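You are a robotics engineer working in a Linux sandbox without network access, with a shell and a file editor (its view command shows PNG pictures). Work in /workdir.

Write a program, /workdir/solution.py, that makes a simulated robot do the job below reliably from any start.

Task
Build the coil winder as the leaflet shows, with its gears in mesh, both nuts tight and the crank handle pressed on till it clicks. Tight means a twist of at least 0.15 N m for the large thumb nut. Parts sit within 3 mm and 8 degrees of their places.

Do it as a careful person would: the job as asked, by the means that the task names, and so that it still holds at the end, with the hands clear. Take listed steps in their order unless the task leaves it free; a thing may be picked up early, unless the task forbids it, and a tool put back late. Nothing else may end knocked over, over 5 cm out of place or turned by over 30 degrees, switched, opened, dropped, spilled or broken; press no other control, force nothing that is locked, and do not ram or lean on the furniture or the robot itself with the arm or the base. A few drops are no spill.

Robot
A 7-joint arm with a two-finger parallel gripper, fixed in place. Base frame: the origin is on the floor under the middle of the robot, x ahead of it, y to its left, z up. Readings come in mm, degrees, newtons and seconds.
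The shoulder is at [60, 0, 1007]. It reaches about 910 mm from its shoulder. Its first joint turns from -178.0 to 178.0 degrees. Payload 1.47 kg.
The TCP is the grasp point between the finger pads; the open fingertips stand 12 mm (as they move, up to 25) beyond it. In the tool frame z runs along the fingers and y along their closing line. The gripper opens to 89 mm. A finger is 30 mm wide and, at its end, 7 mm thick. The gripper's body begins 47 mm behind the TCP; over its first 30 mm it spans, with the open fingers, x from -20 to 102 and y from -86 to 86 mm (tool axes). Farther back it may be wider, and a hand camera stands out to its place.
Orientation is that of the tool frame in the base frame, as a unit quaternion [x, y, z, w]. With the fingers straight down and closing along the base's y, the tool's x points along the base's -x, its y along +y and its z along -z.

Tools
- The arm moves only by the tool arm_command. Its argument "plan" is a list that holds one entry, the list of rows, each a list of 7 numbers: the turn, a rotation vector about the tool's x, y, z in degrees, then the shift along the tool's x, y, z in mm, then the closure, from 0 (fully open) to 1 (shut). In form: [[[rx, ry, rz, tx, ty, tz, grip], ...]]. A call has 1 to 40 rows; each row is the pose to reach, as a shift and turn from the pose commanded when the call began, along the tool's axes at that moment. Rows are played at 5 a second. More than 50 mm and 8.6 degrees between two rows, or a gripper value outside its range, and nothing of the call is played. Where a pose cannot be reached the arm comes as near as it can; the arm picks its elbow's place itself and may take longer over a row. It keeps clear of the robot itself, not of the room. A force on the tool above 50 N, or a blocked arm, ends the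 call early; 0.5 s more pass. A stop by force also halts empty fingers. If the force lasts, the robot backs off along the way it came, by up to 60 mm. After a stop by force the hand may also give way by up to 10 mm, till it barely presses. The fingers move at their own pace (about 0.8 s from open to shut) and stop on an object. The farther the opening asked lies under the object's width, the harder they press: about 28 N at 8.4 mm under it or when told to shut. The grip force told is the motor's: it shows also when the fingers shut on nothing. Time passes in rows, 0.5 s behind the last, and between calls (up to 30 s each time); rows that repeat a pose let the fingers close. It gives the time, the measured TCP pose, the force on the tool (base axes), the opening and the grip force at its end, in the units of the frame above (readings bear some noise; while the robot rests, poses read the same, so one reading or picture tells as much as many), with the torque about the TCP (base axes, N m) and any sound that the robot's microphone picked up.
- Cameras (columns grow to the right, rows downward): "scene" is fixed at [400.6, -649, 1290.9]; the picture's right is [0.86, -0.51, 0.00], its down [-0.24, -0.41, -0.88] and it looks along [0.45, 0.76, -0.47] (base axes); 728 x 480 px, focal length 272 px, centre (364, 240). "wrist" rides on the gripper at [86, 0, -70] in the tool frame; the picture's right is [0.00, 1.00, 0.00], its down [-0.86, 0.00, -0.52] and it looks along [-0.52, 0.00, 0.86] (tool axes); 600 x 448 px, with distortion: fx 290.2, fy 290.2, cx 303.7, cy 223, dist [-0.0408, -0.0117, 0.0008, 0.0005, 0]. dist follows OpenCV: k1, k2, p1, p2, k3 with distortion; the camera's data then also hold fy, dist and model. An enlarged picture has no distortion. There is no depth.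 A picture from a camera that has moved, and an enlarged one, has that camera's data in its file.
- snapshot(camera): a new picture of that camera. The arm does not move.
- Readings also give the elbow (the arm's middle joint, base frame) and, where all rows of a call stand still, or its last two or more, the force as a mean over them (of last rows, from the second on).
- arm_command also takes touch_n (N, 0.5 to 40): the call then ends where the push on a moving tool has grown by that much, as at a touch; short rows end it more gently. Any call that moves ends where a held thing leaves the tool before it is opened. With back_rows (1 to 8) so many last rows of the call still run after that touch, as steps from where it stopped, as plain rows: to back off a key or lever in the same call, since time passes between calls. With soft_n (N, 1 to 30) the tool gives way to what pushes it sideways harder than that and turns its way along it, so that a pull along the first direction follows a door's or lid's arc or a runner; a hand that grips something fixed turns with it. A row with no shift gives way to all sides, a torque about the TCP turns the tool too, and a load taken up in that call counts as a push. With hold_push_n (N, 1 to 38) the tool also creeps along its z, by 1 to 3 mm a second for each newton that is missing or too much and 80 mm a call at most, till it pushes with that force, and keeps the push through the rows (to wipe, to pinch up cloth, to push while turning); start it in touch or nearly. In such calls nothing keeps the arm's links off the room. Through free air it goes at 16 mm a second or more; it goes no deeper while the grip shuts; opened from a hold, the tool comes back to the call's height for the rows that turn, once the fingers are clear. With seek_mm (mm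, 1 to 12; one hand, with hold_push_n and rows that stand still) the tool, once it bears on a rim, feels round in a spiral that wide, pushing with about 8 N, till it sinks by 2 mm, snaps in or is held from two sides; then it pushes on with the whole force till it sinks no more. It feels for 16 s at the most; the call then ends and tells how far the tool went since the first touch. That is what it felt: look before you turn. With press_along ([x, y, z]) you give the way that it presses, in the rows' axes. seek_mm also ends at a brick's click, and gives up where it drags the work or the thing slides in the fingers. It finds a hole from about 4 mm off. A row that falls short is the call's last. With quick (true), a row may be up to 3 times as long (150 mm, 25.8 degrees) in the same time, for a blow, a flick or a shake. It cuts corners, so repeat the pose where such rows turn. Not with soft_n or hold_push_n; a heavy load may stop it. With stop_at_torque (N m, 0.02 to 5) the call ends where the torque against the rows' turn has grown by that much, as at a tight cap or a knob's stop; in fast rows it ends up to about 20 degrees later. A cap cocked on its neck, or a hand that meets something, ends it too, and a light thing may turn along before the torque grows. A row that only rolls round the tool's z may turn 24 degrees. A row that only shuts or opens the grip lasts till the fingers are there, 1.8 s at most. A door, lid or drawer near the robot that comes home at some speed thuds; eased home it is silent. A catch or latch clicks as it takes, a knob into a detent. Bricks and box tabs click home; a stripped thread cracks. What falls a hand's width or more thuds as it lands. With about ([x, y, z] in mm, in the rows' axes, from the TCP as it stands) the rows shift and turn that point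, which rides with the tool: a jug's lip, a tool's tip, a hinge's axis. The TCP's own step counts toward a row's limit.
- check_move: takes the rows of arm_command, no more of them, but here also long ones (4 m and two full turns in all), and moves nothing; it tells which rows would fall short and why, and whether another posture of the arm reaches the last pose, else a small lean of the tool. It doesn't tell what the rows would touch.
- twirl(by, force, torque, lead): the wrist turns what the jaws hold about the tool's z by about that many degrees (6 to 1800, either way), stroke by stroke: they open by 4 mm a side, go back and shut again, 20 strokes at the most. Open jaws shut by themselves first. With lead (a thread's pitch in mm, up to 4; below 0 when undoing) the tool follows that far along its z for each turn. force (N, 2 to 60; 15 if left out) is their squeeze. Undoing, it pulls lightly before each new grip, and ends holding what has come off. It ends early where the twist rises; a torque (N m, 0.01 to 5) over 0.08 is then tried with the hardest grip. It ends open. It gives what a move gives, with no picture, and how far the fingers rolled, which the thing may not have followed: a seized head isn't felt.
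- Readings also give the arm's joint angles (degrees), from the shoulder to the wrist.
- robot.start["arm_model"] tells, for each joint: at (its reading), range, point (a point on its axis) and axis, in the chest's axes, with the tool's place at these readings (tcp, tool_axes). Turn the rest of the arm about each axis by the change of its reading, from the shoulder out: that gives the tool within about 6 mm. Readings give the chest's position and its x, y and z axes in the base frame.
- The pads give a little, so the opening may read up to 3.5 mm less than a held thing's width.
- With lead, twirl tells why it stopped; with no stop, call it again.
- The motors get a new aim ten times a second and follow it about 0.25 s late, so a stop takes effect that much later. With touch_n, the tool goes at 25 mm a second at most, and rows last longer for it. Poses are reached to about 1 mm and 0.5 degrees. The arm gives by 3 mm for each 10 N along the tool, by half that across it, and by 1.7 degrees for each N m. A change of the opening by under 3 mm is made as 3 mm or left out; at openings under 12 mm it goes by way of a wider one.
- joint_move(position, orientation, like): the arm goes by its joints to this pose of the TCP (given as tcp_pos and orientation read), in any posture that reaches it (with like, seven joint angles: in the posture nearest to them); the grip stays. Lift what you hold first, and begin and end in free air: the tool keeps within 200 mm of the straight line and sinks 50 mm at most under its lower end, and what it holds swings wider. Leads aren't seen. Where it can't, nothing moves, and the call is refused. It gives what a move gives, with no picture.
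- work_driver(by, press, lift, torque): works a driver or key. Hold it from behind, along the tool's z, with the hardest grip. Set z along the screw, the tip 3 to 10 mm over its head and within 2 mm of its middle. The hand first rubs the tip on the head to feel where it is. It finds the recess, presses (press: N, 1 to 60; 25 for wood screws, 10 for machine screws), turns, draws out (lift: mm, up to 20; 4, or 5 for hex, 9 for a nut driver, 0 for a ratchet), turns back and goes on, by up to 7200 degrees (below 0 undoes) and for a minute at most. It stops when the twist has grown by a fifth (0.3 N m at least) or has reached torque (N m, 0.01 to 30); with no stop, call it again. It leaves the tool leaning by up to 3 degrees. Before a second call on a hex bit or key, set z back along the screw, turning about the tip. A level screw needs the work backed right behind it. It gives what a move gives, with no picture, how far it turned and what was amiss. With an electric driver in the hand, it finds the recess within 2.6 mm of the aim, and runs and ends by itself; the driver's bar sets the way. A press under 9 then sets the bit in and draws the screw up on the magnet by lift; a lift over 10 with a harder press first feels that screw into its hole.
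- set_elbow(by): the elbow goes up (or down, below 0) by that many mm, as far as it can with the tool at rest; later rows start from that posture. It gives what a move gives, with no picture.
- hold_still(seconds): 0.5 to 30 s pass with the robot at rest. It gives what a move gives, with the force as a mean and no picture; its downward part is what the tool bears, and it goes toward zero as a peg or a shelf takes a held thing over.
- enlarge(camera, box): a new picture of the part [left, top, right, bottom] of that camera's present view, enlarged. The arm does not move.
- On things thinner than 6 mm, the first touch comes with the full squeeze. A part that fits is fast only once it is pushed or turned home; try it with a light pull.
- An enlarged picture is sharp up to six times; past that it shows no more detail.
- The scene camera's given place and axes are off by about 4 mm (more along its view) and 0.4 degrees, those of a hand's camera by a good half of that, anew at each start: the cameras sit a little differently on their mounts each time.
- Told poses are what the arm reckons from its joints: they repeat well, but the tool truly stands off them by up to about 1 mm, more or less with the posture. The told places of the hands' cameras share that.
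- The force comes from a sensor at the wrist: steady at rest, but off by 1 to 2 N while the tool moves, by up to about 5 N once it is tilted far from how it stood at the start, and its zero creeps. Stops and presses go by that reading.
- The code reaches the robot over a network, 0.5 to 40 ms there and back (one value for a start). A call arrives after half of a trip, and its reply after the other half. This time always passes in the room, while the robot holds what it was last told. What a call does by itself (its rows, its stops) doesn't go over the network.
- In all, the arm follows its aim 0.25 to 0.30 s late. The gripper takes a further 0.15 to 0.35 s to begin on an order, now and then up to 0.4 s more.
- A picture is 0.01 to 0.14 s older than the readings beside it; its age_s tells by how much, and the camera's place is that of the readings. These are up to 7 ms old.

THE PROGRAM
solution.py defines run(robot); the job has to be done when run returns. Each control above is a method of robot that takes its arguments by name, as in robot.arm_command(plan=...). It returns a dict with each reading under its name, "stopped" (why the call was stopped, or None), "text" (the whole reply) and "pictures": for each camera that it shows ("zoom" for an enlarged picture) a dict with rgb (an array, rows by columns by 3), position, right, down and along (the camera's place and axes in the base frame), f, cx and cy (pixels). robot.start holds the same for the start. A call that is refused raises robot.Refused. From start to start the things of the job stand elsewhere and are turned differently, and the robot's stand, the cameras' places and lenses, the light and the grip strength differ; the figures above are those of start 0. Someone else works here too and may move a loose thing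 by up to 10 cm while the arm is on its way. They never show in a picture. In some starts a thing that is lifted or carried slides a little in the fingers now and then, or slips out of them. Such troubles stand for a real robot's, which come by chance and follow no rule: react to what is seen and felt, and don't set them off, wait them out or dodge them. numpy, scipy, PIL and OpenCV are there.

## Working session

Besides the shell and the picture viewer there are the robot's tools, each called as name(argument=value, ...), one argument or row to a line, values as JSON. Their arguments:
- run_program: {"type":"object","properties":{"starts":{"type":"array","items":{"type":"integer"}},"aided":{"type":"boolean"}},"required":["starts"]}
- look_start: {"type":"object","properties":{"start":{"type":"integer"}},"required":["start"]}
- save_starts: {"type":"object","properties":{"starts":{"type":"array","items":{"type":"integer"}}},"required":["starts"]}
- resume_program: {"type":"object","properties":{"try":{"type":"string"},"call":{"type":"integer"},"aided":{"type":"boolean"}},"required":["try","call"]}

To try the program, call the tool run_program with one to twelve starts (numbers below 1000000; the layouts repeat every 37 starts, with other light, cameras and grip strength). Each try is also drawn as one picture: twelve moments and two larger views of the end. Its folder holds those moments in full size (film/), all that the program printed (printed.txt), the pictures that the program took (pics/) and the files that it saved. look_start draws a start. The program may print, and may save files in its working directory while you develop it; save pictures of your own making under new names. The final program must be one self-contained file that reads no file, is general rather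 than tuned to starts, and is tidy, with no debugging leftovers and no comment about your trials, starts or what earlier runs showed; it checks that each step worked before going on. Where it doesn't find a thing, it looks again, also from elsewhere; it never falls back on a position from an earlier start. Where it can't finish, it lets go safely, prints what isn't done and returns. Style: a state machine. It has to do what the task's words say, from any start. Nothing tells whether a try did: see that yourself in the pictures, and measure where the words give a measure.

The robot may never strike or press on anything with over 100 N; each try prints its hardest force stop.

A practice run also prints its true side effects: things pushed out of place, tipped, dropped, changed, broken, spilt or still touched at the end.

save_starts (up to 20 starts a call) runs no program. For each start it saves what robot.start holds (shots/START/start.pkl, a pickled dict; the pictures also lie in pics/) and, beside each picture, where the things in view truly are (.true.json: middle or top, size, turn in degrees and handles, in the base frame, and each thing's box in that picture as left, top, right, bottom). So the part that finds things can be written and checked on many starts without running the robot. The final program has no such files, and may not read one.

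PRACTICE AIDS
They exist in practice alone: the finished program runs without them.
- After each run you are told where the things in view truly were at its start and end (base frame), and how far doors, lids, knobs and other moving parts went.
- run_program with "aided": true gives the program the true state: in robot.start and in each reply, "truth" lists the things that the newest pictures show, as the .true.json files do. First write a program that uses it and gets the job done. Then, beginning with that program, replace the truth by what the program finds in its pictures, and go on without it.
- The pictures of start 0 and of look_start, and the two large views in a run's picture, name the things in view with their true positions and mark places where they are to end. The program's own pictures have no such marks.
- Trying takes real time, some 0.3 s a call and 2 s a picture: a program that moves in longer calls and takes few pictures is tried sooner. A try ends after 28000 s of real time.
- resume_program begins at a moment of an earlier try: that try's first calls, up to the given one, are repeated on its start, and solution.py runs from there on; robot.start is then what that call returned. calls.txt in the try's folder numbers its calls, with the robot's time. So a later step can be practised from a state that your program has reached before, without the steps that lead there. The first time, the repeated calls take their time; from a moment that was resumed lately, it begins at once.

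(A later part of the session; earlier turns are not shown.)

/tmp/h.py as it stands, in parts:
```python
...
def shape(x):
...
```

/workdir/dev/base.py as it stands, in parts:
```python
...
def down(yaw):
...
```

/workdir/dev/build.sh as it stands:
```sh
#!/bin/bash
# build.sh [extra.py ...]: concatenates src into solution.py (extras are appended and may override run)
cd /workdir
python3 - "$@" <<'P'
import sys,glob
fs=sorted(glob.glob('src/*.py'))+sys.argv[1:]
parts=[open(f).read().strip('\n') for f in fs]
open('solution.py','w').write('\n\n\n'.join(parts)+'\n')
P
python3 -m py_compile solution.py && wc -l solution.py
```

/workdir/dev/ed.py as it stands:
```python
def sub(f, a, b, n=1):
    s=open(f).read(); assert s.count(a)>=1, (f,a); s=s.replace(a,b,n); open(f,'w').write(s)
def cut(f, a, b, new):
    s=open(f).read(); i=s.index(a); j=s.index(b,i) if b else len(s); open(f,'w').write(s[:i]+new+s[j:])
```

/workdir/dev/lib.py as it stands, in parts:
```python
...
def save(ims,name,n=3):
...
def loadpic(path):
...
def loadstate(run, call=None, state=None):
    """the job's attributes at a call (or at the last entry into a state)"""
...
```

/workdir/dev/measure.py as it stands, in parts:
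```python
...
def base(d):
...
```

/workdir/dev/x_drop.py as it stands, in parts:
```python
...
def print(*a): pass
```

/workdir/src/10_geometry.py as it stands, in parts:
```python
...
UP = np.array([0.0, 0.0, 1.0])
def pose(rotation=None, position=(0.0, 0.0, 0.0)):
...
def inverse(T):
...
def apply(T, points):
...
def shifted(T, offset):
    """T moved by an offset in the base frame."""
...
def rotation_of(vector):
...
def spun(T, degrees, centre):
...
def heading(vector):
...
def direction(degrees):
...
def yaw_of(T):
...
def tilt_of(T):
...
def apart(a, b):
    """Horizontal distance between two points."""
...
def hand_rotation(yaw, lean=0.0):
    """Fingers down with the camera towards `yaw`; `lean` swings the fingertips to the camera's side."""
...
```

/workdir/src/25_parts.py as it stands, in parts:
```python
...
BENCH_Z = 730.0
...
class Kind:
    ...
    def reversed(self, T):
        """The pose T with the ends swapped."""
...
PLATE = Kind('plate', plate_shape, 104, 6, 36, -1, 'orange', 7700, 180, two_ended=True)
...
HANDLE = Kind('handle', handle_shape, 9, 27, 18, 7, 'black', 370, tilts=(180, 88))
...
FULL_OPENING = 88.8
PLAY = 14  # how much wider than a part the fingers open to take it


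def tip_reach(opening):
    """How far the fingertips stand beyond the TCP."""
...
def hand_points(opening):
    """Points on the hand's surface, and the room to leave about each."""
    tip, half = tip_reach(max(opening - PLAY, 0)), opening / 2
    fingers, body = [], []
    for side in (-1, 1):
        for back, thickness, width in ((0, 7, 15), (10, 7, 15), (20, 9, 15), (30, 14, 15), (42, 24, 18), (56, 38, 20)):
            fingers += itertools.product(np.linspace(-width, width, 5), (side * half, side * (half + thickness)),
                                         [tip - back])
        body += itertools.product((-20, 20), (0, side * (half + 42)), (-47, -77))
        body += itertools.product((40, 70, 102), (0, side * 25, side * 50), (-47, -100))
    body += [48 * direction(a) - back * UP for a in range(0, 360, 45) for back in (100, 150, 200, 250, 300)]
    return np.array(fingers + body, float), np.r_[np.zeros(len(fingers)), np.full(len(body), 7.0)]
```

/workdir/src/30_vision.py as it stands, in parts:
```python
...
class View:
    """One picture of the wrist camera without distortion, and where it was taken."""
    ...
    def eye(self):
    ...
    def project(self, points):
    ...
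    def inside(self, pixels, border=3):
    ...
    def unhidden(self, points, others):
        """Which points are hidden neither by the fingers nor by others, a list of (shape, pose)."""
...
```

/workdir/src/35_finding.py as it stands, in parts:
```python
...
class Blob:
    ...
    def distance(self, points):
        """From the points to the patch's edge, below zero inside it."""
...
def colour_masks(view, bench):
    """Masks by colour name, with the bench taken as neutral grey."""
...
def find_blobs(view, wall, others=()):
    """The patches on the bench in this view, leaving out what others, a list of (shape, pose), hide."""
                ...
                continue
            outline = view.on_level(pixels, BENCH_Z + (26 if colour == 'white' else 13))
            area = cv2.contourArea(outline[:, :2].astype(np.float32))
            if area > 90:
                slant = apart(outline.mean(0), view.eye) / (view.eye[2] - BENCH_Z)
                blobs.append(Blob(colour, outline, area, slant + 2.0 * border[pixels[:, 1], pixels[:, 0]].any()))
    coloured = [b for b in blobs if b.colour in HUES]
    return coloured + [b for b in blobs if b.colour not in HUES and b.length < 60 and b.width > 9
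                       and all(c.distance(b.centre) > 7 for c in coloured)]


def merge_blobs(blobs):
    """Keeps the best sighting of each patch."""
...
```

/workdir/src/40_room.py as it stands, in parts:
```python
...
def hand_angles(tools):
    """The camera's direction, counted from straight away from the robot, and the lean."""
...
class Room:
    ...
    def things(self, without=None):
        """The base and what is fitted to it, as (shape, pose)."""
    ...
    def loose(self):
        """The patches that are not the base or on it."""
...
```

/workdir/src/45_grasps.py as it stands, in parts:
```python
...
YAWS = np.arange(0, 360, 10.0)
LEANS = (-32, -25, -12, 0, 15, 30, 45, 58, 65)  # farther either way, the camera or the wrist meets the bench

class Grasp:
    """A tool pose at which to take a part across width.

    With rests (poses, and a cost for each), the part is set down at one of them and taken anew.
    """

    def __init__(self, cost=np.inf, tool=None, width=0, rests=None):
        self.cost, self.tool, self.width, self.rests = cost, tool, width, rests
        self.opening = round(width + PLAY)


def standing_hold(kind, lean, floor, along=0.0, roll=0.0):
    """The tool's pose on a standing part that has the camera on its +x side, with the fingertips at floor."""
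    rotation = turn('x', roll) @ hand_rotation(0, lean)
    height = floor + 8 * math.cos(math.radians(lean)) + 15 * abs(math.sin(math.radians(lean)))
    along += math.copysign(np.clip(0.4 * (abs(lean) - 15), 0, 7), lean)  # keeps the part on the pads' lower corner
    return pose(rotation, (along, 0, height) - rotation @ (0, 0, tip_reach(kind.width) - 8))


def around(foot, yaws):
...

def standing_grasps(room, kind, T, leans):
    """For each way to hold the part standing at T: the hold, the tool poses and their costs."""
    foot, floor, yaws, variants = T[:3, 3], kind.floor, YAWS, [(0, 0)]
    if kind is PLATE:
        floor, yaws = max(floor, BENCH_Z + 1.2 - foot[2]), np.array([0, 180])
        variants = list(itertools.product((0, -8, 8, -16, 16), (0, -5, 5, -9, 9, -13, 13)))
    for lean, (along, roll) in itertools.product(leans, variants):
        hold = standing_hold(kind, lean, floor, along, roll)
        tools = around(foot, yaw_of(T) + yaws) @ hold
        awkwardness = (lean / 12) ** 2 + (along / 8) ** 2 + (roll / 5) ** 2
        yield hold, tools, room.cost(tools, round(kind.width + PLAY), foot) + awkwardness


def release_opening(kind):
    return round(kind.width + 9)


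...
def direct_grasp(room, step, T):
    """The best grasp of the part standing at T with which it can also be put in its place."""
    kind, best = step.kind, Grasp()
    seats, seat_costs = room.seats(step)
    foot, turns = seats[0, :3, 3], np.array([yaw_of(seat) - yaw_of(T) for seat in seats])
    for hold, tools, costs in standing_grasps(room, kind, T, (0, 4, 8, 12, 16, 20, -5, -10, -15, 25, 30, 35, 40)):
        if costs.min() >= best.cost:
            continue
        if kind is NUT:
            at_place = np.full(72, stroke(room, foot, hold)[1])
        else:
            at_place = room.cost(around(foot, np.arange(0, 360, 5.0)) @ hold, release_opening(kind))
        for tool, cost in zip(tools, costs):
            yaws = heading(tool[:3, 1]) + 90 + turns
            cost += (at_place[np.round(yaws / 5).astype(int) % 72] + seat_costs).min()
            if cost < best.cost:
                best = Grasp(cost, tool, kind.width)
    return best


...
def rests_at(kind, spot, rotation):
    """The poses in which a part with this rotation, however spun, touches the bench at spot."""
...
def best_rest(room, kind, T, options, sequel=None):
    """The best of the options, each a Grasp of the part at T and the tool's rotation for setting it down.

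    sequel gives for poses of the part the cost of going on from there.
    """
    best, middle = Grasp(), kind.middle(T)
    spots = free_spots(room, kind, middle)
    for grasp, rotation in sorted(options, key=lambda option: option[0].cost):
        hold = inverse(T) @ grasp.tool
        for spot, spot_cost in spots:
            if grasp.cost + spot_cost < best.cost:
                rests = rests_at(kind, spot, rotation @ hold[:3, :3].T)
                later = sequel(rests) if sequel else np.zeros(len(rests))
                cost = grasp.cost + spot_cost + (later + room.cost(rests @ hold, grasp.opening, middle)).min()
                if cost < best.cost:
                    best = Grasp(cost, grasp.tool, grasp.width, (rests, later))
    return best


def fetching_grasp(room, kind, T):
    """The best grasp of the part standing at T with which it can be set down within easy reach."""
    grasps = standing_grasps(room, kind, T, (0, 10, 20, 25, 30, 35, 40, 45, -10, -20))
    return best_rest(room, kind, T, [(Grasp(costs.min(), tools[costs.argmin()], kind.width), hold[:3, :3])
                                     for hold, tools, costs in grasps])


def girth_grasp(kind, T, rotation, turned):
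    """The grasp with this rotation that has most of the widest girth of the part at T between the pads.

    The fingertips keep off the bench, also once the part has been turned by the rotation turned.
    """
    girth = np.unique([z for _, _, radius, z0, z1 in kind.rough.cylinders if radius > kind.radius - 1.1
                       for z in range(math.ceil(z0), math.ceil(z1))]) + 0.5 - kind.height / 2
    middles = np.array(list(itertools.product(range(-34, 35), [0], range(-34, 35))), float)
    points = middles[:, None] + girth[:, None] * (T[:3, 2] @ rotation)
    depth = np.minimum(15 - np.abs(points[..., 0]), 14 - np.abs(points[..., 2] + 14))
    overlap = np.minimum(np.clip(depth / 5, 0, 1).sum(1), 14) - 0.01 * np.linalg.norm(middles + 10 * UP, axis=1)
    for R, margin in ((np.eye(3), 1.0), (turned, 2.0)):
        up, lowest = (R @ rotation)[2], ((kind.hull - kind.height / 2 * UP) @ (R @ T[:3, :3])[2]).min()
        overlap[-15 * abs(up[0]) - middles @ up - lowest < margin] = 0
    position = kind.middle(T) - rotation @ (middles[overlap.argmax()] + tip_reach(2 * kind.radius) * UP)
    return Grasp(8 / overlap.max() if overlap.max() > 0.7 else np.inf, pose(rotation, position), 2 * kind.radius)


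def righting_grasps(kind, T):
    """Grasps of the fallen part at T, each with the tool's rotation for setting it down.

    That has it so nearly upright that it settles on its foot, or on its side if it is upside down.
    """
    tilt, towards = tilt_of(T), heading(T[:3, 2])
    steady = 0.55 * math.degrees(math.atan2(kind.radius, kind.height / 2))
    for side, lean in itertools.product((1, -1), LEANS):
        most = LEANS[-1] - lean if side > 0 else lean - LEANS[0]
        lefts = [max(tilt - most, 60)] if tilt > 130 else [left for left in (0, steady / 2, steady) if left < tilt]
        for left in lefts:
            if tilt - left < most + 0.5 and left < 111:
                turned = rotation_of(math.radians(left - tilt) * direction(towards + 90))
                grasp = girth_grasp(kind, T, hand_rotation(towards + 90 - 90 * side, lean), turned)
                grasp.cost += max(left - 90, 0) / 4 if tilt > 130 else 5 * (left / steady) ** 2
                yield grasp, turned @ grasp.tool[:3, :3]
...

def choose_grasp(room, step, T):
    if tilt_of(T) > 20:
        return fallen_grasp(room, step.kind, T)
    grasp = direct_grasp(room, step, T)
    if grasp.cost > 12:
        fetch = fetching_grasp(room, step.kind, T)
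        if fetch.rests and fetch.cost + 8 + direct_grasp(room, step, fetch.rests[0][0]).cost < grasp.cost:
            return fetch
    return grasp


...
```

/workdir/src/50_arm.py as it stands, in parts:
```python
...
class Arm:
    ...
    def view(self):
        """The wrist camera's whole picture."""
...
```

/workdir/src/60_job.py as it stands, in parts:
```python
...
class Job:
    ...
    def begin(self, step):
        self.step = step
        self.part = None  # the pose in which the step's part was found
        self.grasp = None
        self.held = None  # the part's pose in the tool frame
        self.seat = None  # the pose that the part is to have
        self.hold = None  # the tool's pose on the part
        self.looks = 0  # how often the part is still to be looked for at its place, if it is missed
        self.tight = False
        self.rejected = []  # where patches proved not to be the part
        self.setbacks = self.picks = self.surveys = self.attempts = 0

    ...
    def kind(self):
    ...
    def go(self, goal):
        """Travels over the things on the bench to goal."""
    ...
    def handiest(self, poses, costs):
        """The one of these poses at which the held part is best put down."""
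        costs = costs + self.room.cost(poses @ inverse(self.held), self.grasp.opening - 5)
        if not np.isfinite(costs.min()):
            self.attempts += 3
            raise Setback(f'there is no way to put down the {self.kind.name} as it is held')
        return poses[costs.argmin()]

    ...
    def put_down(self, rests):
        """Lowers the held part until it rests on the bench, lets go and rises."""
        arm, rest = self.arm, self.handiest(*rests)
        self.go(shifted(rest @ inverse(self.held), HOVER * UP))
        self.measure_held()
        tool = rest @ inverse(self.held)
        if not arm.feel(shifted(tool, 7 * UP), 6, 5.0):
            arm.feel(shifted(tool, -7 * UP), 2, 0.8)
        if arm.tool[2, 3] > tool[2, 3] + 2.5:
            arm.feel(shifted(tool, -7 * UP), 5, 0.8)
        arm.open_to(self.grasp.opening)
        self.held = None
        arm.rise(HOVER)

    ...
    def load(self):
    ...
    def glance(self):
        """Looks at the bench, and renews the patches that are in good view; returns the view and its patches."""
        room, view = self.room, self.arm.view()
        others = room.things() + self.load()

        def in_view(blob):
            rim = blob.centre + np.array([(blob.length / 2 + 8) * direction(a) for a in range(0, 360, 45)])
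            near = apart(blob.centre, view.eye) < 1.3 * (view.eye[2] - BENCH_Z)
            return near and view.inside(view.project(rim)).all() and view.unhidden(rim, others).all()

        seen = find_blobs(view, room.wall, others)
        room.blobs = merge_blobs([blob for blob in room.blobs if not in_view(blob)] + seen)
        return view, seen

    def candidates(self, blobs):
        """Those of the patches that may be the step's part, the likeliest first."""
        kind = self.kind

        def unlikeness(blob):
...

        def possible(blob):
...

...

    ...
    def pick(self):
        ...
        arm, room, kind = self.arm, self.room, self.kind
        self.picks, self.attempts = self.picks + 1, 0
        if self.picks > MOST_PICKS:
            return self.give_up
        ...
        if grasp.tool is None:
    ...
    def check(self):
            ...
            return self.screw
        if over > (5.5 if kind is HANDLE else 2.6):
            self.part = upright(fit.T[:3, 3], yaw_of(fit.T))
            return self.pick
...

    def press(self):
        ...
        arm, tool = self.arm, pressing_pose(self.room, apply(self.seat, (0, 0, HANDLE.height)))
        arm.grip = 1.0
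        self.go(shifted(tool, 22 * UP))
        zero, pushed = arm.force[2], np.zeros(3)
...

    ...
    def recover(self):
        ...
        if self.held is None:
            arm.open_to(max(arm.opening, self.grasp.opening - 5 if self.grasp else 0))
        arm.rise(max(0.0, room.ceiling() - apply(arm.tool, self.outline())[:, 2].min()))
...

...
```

```bash
cd /workdir && cat > /tmp/e.py <<'E'
exec(open('/workdir/dev/ed.py').read())
f='src/45_grasps.py'
cut(f,"class Grasp:","def standing_hold",'''class Grasp:
    """A tool pose at which to take a part across width, with the fingers opened wider by play.

    With rests (poses, and a cost for each), the part is set down at one of them and taken anew.
    """

    def __init__(self, cost=np.inf, tool=None, width=0, play=PLAY, rests=None):
        self.cost, self.tool, self.width, self.play, self.rests = cost, tool, width, play, rests
        self.opening = round(width + play)


def cost_of(grasp):
    return grasp.cost


''')
cut(f,"def standing_grasps","def release_opening",'''def standing_grasps(room, kind, T, leans, hemmed_in=False):
    """For each way to hold the part standing at T: the hold, the play, the tool poses and their costs."""
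    foot, floor, yaws, variants = T[:3, 3], kind.floor, YAWS, [(0, 0, PLAY)]
    if kind is PLATE:
        floor, yaws = max(floor, BENCH_Z + 1.2 - foot[2]), np.array([0, 180])
        variants = list(itertools.product((0, -8, 8, -16, 16), (0, -5, 5, -9, 9, -13, 13), [PLAY]))
    elif hemmed_in:
        variants += [(along, 0, SNUG_PLAY) for along in (0, -9, 9)]
    for lean, (along, roll, play) in itertools.product(leans, variants):
        if kind is PLATE or along * lean <= 0 or abs(lean) <= 15:
            hold = standing_hold(kind, lean, floor, along, roll)
            tools = around(foot, yaw_of(T) + yaws) @ hold
            awkwardness = (lean / 12) ** 2 + (along / 8) ** 2 + (roll / 5) ** 2 + (PLAY - play) / 5
            yield hold, play, tools, room.cost(tools, round(kind.width + play), foot) + awkwardness


''')
sub(f,"    for hold, tools, costs in standing_grasps(room, kind, T, (0, 4, 8, 12, 16, 20, -5, -10, -15, 25, 30, 35, 40)):","    for hold, _, tools, costs in standing_grasps(room, kind, T, (0, 4, 8, 12, 16, 20, -5, -10, -15, 25, 30, 35, 40)):")
sub(f,"Grasp(cost, grasp.tool, grasp.width, (rests, later))","Grasp(cost, grasp.tool, grasp.width, grasp.play, (rests, later))")
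cut(f,"def fetching_grasp","def choose_grasp",'''def fetching_grasp(room, kind, T):
    """The best grasp of the part standing at T with which it can be set down in the open, within easy reach."""
    grasps = standing_grasps(room, kind, T, (0, 10, 20, 25, 30, 35, 40, 45, -10, -20), hemmed_in=True)
    options = [(Grasp(costs.min(), tools[costs.argmin()], kind.width, play), hold[:3, :3])
               for hold, play, tools, costs in grasps]
    return best_rest(room, kind, T, options)


def girth_grasps(kind, T, rotation, turned, cost=0.0):
    """Grasps with this rotation that have the widest girth of the part at T between the pads, the best first.

    The fingertips keep off the bench, also once the part has been turned by the rotation turned.
    """
    girth = np.unique([z for _, _, radius, z0, z1 in kind.rough.cylinders if radius > kind.radius - 1.1
                       for z in range(math.ceil(z0), math.ceil(z1))]) + 0.5 - kind.height / 2
    middles = np.array(list(itertools.product(range(-34, 35), [0], range(-34, 35))), float)
    points = middles[:, None] + girth[:, None] * (T[:3, 2] @ rotation)
    depth = np.minimum(15 - np.abs(points[..., 0]), 14 - np.abs(points[..., 2] + 14))
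    overlap = np.minimum(np.clip(depth / 5, 0, 1).sum(1), 14) - 0.01 * np.linalg.norm(middles + 10 * UP, axis=1)
    for R, margin in ((np.eye(3), 1.0), (turned, 2.0)):
        up, lowest = (R @ rotation)[2], ((kind.hull - kind.height / 2 * UP) @ (R @ T[:3, :3])[2]).min()
        overlap[-15 * abs(up[0]) - middles @ up - lowest < margin] = 0
    grasps = []
    for offset in (0, -4, 4, -8, 8, -12, 12):
        row = overlap * (middles[:, 0] == middles[overlap.argmax(), 0] + offset)
        position = kind.middle(T) - rotation @ (middles[row.argmax()] + tip_reach(2 * kind.radius) * UP)
        grasps += [Grasp(cost + 8 / row.max() + abs(offset) / 8 + (PLAY - play) / 5, pose(rotation, position),
                         2 * kind.radius, play) for play in (PLAY, SNUG_PLAY) if row.max() > 0.7]
    return sorted(grasps, key=cost_of)


def righting_grasps(kind, T):
    """Sets of like grasps of the fallen part at T, each with the tool's rotation for setting it down.

    That has it so nearly upright that it settles on its foot, or on its side if it is upside down.
    """
    tilt, towards = tilt_of(T), heading(T[:3, 2])
    steady = 0.55 * math.degrees(math.atan2(kind.radius, kind.height / 2))
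    for side, lean in itertools.product((1, -1), LEANS):
        most, rotation = LEANS[-1] - lean if side > 0 else lean - LEANS[0], hand_rotation(towards + 90 - 90 * side, lean)
        lefts = [max(tilt - most, 60)] if tilt > 130 else [left for left in (0, steady / 2, steady) if left < tilt]
        for left in lefts:
            if tilt - left < most + 0.5 and left < 111:
                turned = rotation_of(math.radians(left - tilt) * direction(towards + 90))
                cost = max(left - 90, 0) / 4 if tilt > 130 else 5 * (left / steady) ** 2
                yield girth_grasps(kind, T, rotation, turned, cost), turned @ rotation


def shifting_grasps(kind, T):
    """Sets of like grasps with which the fallen part at T can be carried as it is: by its girth, or by its ends."""
    towards = heading(T[:3, 2])
    for side, lean in itertools.product((0, 180), LEANS[1:-2]):
        yield girth_grasps(kind, T, hand_rotation(towards + side, lean), np.eye(3))
    if kind.plain and abs(tilt_of(T) - 90) < 10:
        middle = kind.middle(T) + (1.5 + tip_reach(kind.height) - kind.radius) * UP
        for side in (90, -90):
            yield [Grasp(3 + abs(along) / 5 + (PLAY - play) / 5,
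                         pose(hand_rotation(towards + side), middle + along * direction(towards + 90)), kind.height, play)
                   for along in (0, -10, 10) for play in (PLAY, SNUG_PLAY)]


def fallen_grasp(room, kind, T):
    """The best grasp of the fallen part at T with which it can be righted, or else be laid down more handily."""
    middle = kind.middle(T)
    ends = [T, kind.reversed(T)] if kind.two_ended else [T]
    rightings = [(grasps, rotation) for end in ends for grasps, rotation in righting_grasps(kind, end) if grasps]
    easiest = sorted((grasps[0] for grasps, _ in rightings), key=cost_of)[:6]

    def freest(grasps):
        best = Grasp()
        for grasp in grasps:
            if grasp.cost < best.cost:
                tools = [spun(grasp.tool, yaw, middle) for yaw in (YAWS if tilt_of(T) > 175 else [0])]
                costs = grasp.cost + room.cost(tools, grasp.opening, middle)
                best = min(best, Grasp(costs.min(), tools[costs.argmin()], grasp.width, grasp.play), key=cost_of)
        return best

    def sequel(rests):
        return 14 + np.min([grasp.cost + room.cost(rests @ inverse(T) @ grasp.tool, grasp.opening, middle)
                            for grasp in easiest], axis=0)

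    best = best_rest(room, kind, T, [(freest(grasps), rotation) for grasps, rotation in rightings])
    if best.cost > 20 and easiest:
        shiftings = [grasp for grasp in sorted(map(freest, shifting_grasps(kind, T)), key=cost_of)[:3] if grasp.width]
        shifting = best_rest(room, kind, T, [(grasp, grasp.tool[:3, :3]) for grasp in shiftings], sequel)
        best = min(best, shifting, key=cost_of)
    return best


''')
sub('src/25_parts.py',"PLAY = 14  # how much wider than a part the fingers open to take it\n","PLAY, SNUG_PLAY = 14, 7  # how much wider than a part the fingers open to take it, and where room is short\n")
sub('src/25_parts.py',"tip_reach(max(opening - PLAY, 0))","tip_reach(max(opening - 9, 0))")
sub('src/60_job.py',"self.grasp.opening - 5)\n        if not np","self.grasp.opening)\n        if not np")
sub('src/60_job.py',"max(arm.opening, self.grasp.opening - 5 if self.grasp else 0)","max(arm.opening, self.grasp.width + SNUG_PLAY if self.grasp else 0)")
E
python3 /tmp/e.py; cat > /tmp/t.py <<'E'
exec(open('/workdir/dev/lib.py').read())
import time
for run,call in (('029_start48',156),('029_start41',199),('029_start41',221),('028_start9',713),('028_start9',731)):
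    job=loadstate(run,call); t=time.time()
    g=choose_grasp(job.room,job.step,job.part)
    print(run,call,round(g.cost,1),np.round(hand_angles(g.tool)),g.tool[:3,3],g.play,'rest tilt',round(tilt_of(g.rests[0][0])),round(time.time()-t,1))
job=loadstate('029_start48',156)
print([(b.colour,b.centre[:2].round().tolist(),round(b.length),round(b.width),round(float(b.doubt),1)) for b in job.room.loose() if apart(b.centre,(543,293))<80])
E
python3 /tmp/t.py
```

```text
Traceback (most recent call last):
  File "/tmp/t.py", line 5, in <module>
    g=choose_grasp(job.room,job.step,job.part)
  File "/workdir/src/45_grasps.py", line 218, in choose_grasp
    return fallen_grasp(room, step.kind, T)
  File "/workdir/src/45_grasps.py", line 208, in fallen_grasp
    best = best_rest(room, kind, T, [(freest(grasps), rotation) for grasps, rotation in rightings])
  File "/workdir/src/45_grasps.py", line 116, in best_rest
    hold = inverse(T) @ grasp.tool
           ~~~~~~~~~~~^~~~~~~~~~~~
ValueError: matmul: Input operand 1 does not have enough dimensions (has 0, gufunc core with signature (n?,k),(k,m?)->(n?,m?) requires 1)
```

```bash
cd /workdir && cat > /tmp/e.py <<'E'
exec(open('/workdir/dev/ed.py').read())
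f='src/45_grasps.py'
cut(f,"    for grasp, rotation in sorted(options","def fetching_grasp",'''    for grasp, rotation in sorted(options, key=lambda option: option[0].cost):
        for spot, spot_cost in spots:
            if grasp.cost + spot_cost < best.cost:
                hold = inverse(T) @ grasp.tool
                rests = rests_at(kind, spot, rotation @ hold[:3, :3].T)
                later = sequel(rests) if sequel else np.zeros(len(rests))
                cost = grasp.cost + spot_cost + (later + room.cost(rests @ hold, grasp.opening, middle)).min()
                if cost < best.cost:
                    best = Grasp(cost, grasp.tool, grasp.width, grasp.play, (rests, later))
    return best


''')
E
python3 /tmp/e.py; python3 /tmp/t.py
```

```text
029_start48 156 22.8 [11.  0.] [547.67 297.61 757.02] 14 rest tilt 107 1.7
029_start41 199 22.0 [-30.  15.] [511.42 530.47 760.11] 14 rest tilt 107 2.2
029_start41 221 9.1 [-26. -25.] [384.96 493.1  760.  ] 14 rest tilt 22 0.1
028_start9 713 17.8 [23.  0.] [745.71  -2.07 758.31] 14 rest tilt 87 2.3
028_start9 731 5.8 [144. -25.] [730.84   1.04 760.42] 14 rest tilt 0 0.5
[('yellow', [545.0, 297.0], 40, 30, 0.4), ('yellow', [577.0, 252.0], 27, 24, 0.5)]
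```

```bash
cd /workdir && cat > /tmp/t.py <<'E'
exec(open('/workdir/dev/lib.py').read())
run='029_start48'
S = pickle.load(open(f'/workdir/runs/{run}/states.pkl', 'rb'))
for c in sorted(S):
    if 120<c<165:
        job=loadstate(run,c); print(c,S[c]['state'],[(b.colour,b.centre[:2].round().tolist(),round(b.length),round(b.width),round(float(b.doubt),1)) for b in job.room.loose() if apart(b.centre,(517,299))<40])
ims=[]
for j in sorted(glob.glob(f'runs/{run}/pics/*wrist.json')):
    p=json.load(open(j))['position']
    if apart(p,(543,293))<150 and p[2]<1000 and len(ims)<6 and int(j.split('/')[-1][:3])>125:
        v=View(loadpic(j[:-5]+'.png'),job.correction,30)
        B=find_blobs(v,job.room.wall,job.room.things())
        print(j,p,[(b.colour,b.centre[:2].round().tolist(),round(b.area),round(b.length),round(b.width),round(float(b.doubt),1)) for b in B if apart(b.centre,(517,299))<40])
        m=colour_masks(v,np.ones(v.rgb.shape[:2],bool))
        u=v.project(np.array([525,297,745.])).astype(int); sl=np.s_[max(u[1]-80,0):u[1]+80,max(u[0]-80,0):u[0]+80]
        ims+=[cv2.resize(x[sl],None,fx=2,fy=2) for x in (v.rgb,np.dstack([m['yellow']*255,m['white']*255,m['black']*255]).astype(np.uint8))]
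save(ims,'/tmp/a.png',4)
E
python3 /tmp/t.py
```

```text
124 insert [('white', [521.0, 301.0], 19, 17, 0.1)]
125 release [('white', [521.0, 301.0], 19, 17, 0.1)]
127 check [('white', [521.0, 301.0], 19, 17, 0.1)]
129 locate [('white', [521.0, 301.0], 19, 17, 0.1)]
132 locate [('white', [521.0, 301.0], 19, 17, 0.1)]
135 pick [('white', [521.0, 300.0], 21, 19, 0.5)]
142 recover [('white', [521.0, 300.0], 21, 19, 0.5)]
146 locate [('yellow', [545.0, 298.0], 40, 31, 0.4)]
156 pick [('yellow', [545.0, 297.0], 40, 30, 0.4)]
158 recover [('yellow', [545.0, 297.0], 40, 30, 0.4)]
162 locate [('yellow', [546.0, 296.0], 41, 29, 0.5), ('white', [519.0, 301.0], 18, 18, 2.6)]
runs/029_start48/pics/153_wrist.json [506.4, 425.1, 886.0] []Traceback (most recent call last):
  File "/tmp/t.py", line 16, in <module>
    ims+=[cv2.resize(x[sl],None,fx=2,fy=2) for x in (v.rgb,np.dstack([m['yellow']*255,m['white']*255,m['black']*255]).astype(np.uint8))]
          ~~~~~~~~~~^^^^^^^^^^^^^^^^^^^^^^
cv2.error: OpenCV(4.12.0) /io/opencv/modules/imgproc/src/resize.cpp:4208: error: (-215:Assertion failed) !ssize.empty() in function 'resize'
```

```bash
cd /workdir && cat > /tmp/e.py <<'E'
exec(open('/workdir/dev/ed.py').read())
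sub('src/35_finding.py',"and all(c.distance(b.centre) > 7 for c in coloured)]","and all(c.distance(b.centre) > (0 if b.colour == 'white' else 7) for c in coloured)]")
cut('src/60_job.py',"        others = room.things() + self.load()\n\n        def in_view","    def candidates",'''        others = room.things() + self.load()
        seen = find_blobs(view, room.wall, others)

        def in_view(blob):
            rim = blob.centre + np.array([(blob.length / 2 + 8) * direction(a) for a in range(0, 360, 45)])
            near = apart(blob.centre, view.eye) < 1.3 * (view.eye[2] - BENCH_Z)
            alone = all(b.colour in (blob.colour, 'black') or b.distance(blob.centre) > 12 for b in seen)
            return near and alone and view.inside(view.project(rim)).all() and view.unhidden(rim, others).all()

        room.blobs = merge_blobs(seen + [blob for blob in room.blobs if not in_view(blob)])
        return view, seen

''')
sub('src/60_job.py',"self.setbacks = self.picks = self.surveys = self.attempts = 0","self.setbacks = self.picks = self.surveys = self.attempts = self.presses = 0")
sub('src/60_job.py',"        if over > (5.5 if kind is HANDLE else 2.6):\n","        if over > (5.5 if kind is HANDLE else 2.6) or self.presses > 1 and not arm.clicked:\n")
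sub('src/60_job.py',"        self.picks, self.attempts = self.picks + 1, 0\n","        self.picks, self.attempts, self.presses = self.picks + 1, 0, 0\n")
sub('src/60_job.py',"        arm.grip = 1.0\n        self.go(shifted(tool, 22 * UP))","        arm.grip, self.presses = 1.0, self.presses + 1\n        self.go(shifted(tool, 22 * UP))")
E
python3 /tmp/e.py; cat > /tmp/t.py <<'E'
exec(open('/workdir/dev/lib.py').read())
import time
job=loadstate('029_start48',156); old=loadstate('029_start48',142)
job.room.blobs+= [b for b in old.room.blobs if b.colour=='white' and apart(b.centre,(520,300))<10]
t=time.time(); g=choose_grasp(job.room,job.step,job.part)
print(round(g.cost,1),np.round(hand_angles(g.tool)),g.tool[:3,3],g.play,'rest tilt',round(tilt_of(g.rests[0][0])),round(time.time()-t,1))
P=apply(g.tool,hand_points(g.opening)[0]); P=P[P[:,2]<757]; print(np.hypot(P[:,0]-518.5,P[:,1]-300).min()-9)
E
python3 /tmp/t.py
```

```text
24.3 [11.  0.] [556.52 305.71 757.02] 14 rest tilt 107 1.7
7.91440946212121
```

```bash
cd /workdir && dev/build.sh dev/x_dev.py
```

```text
2092 solution.py
```

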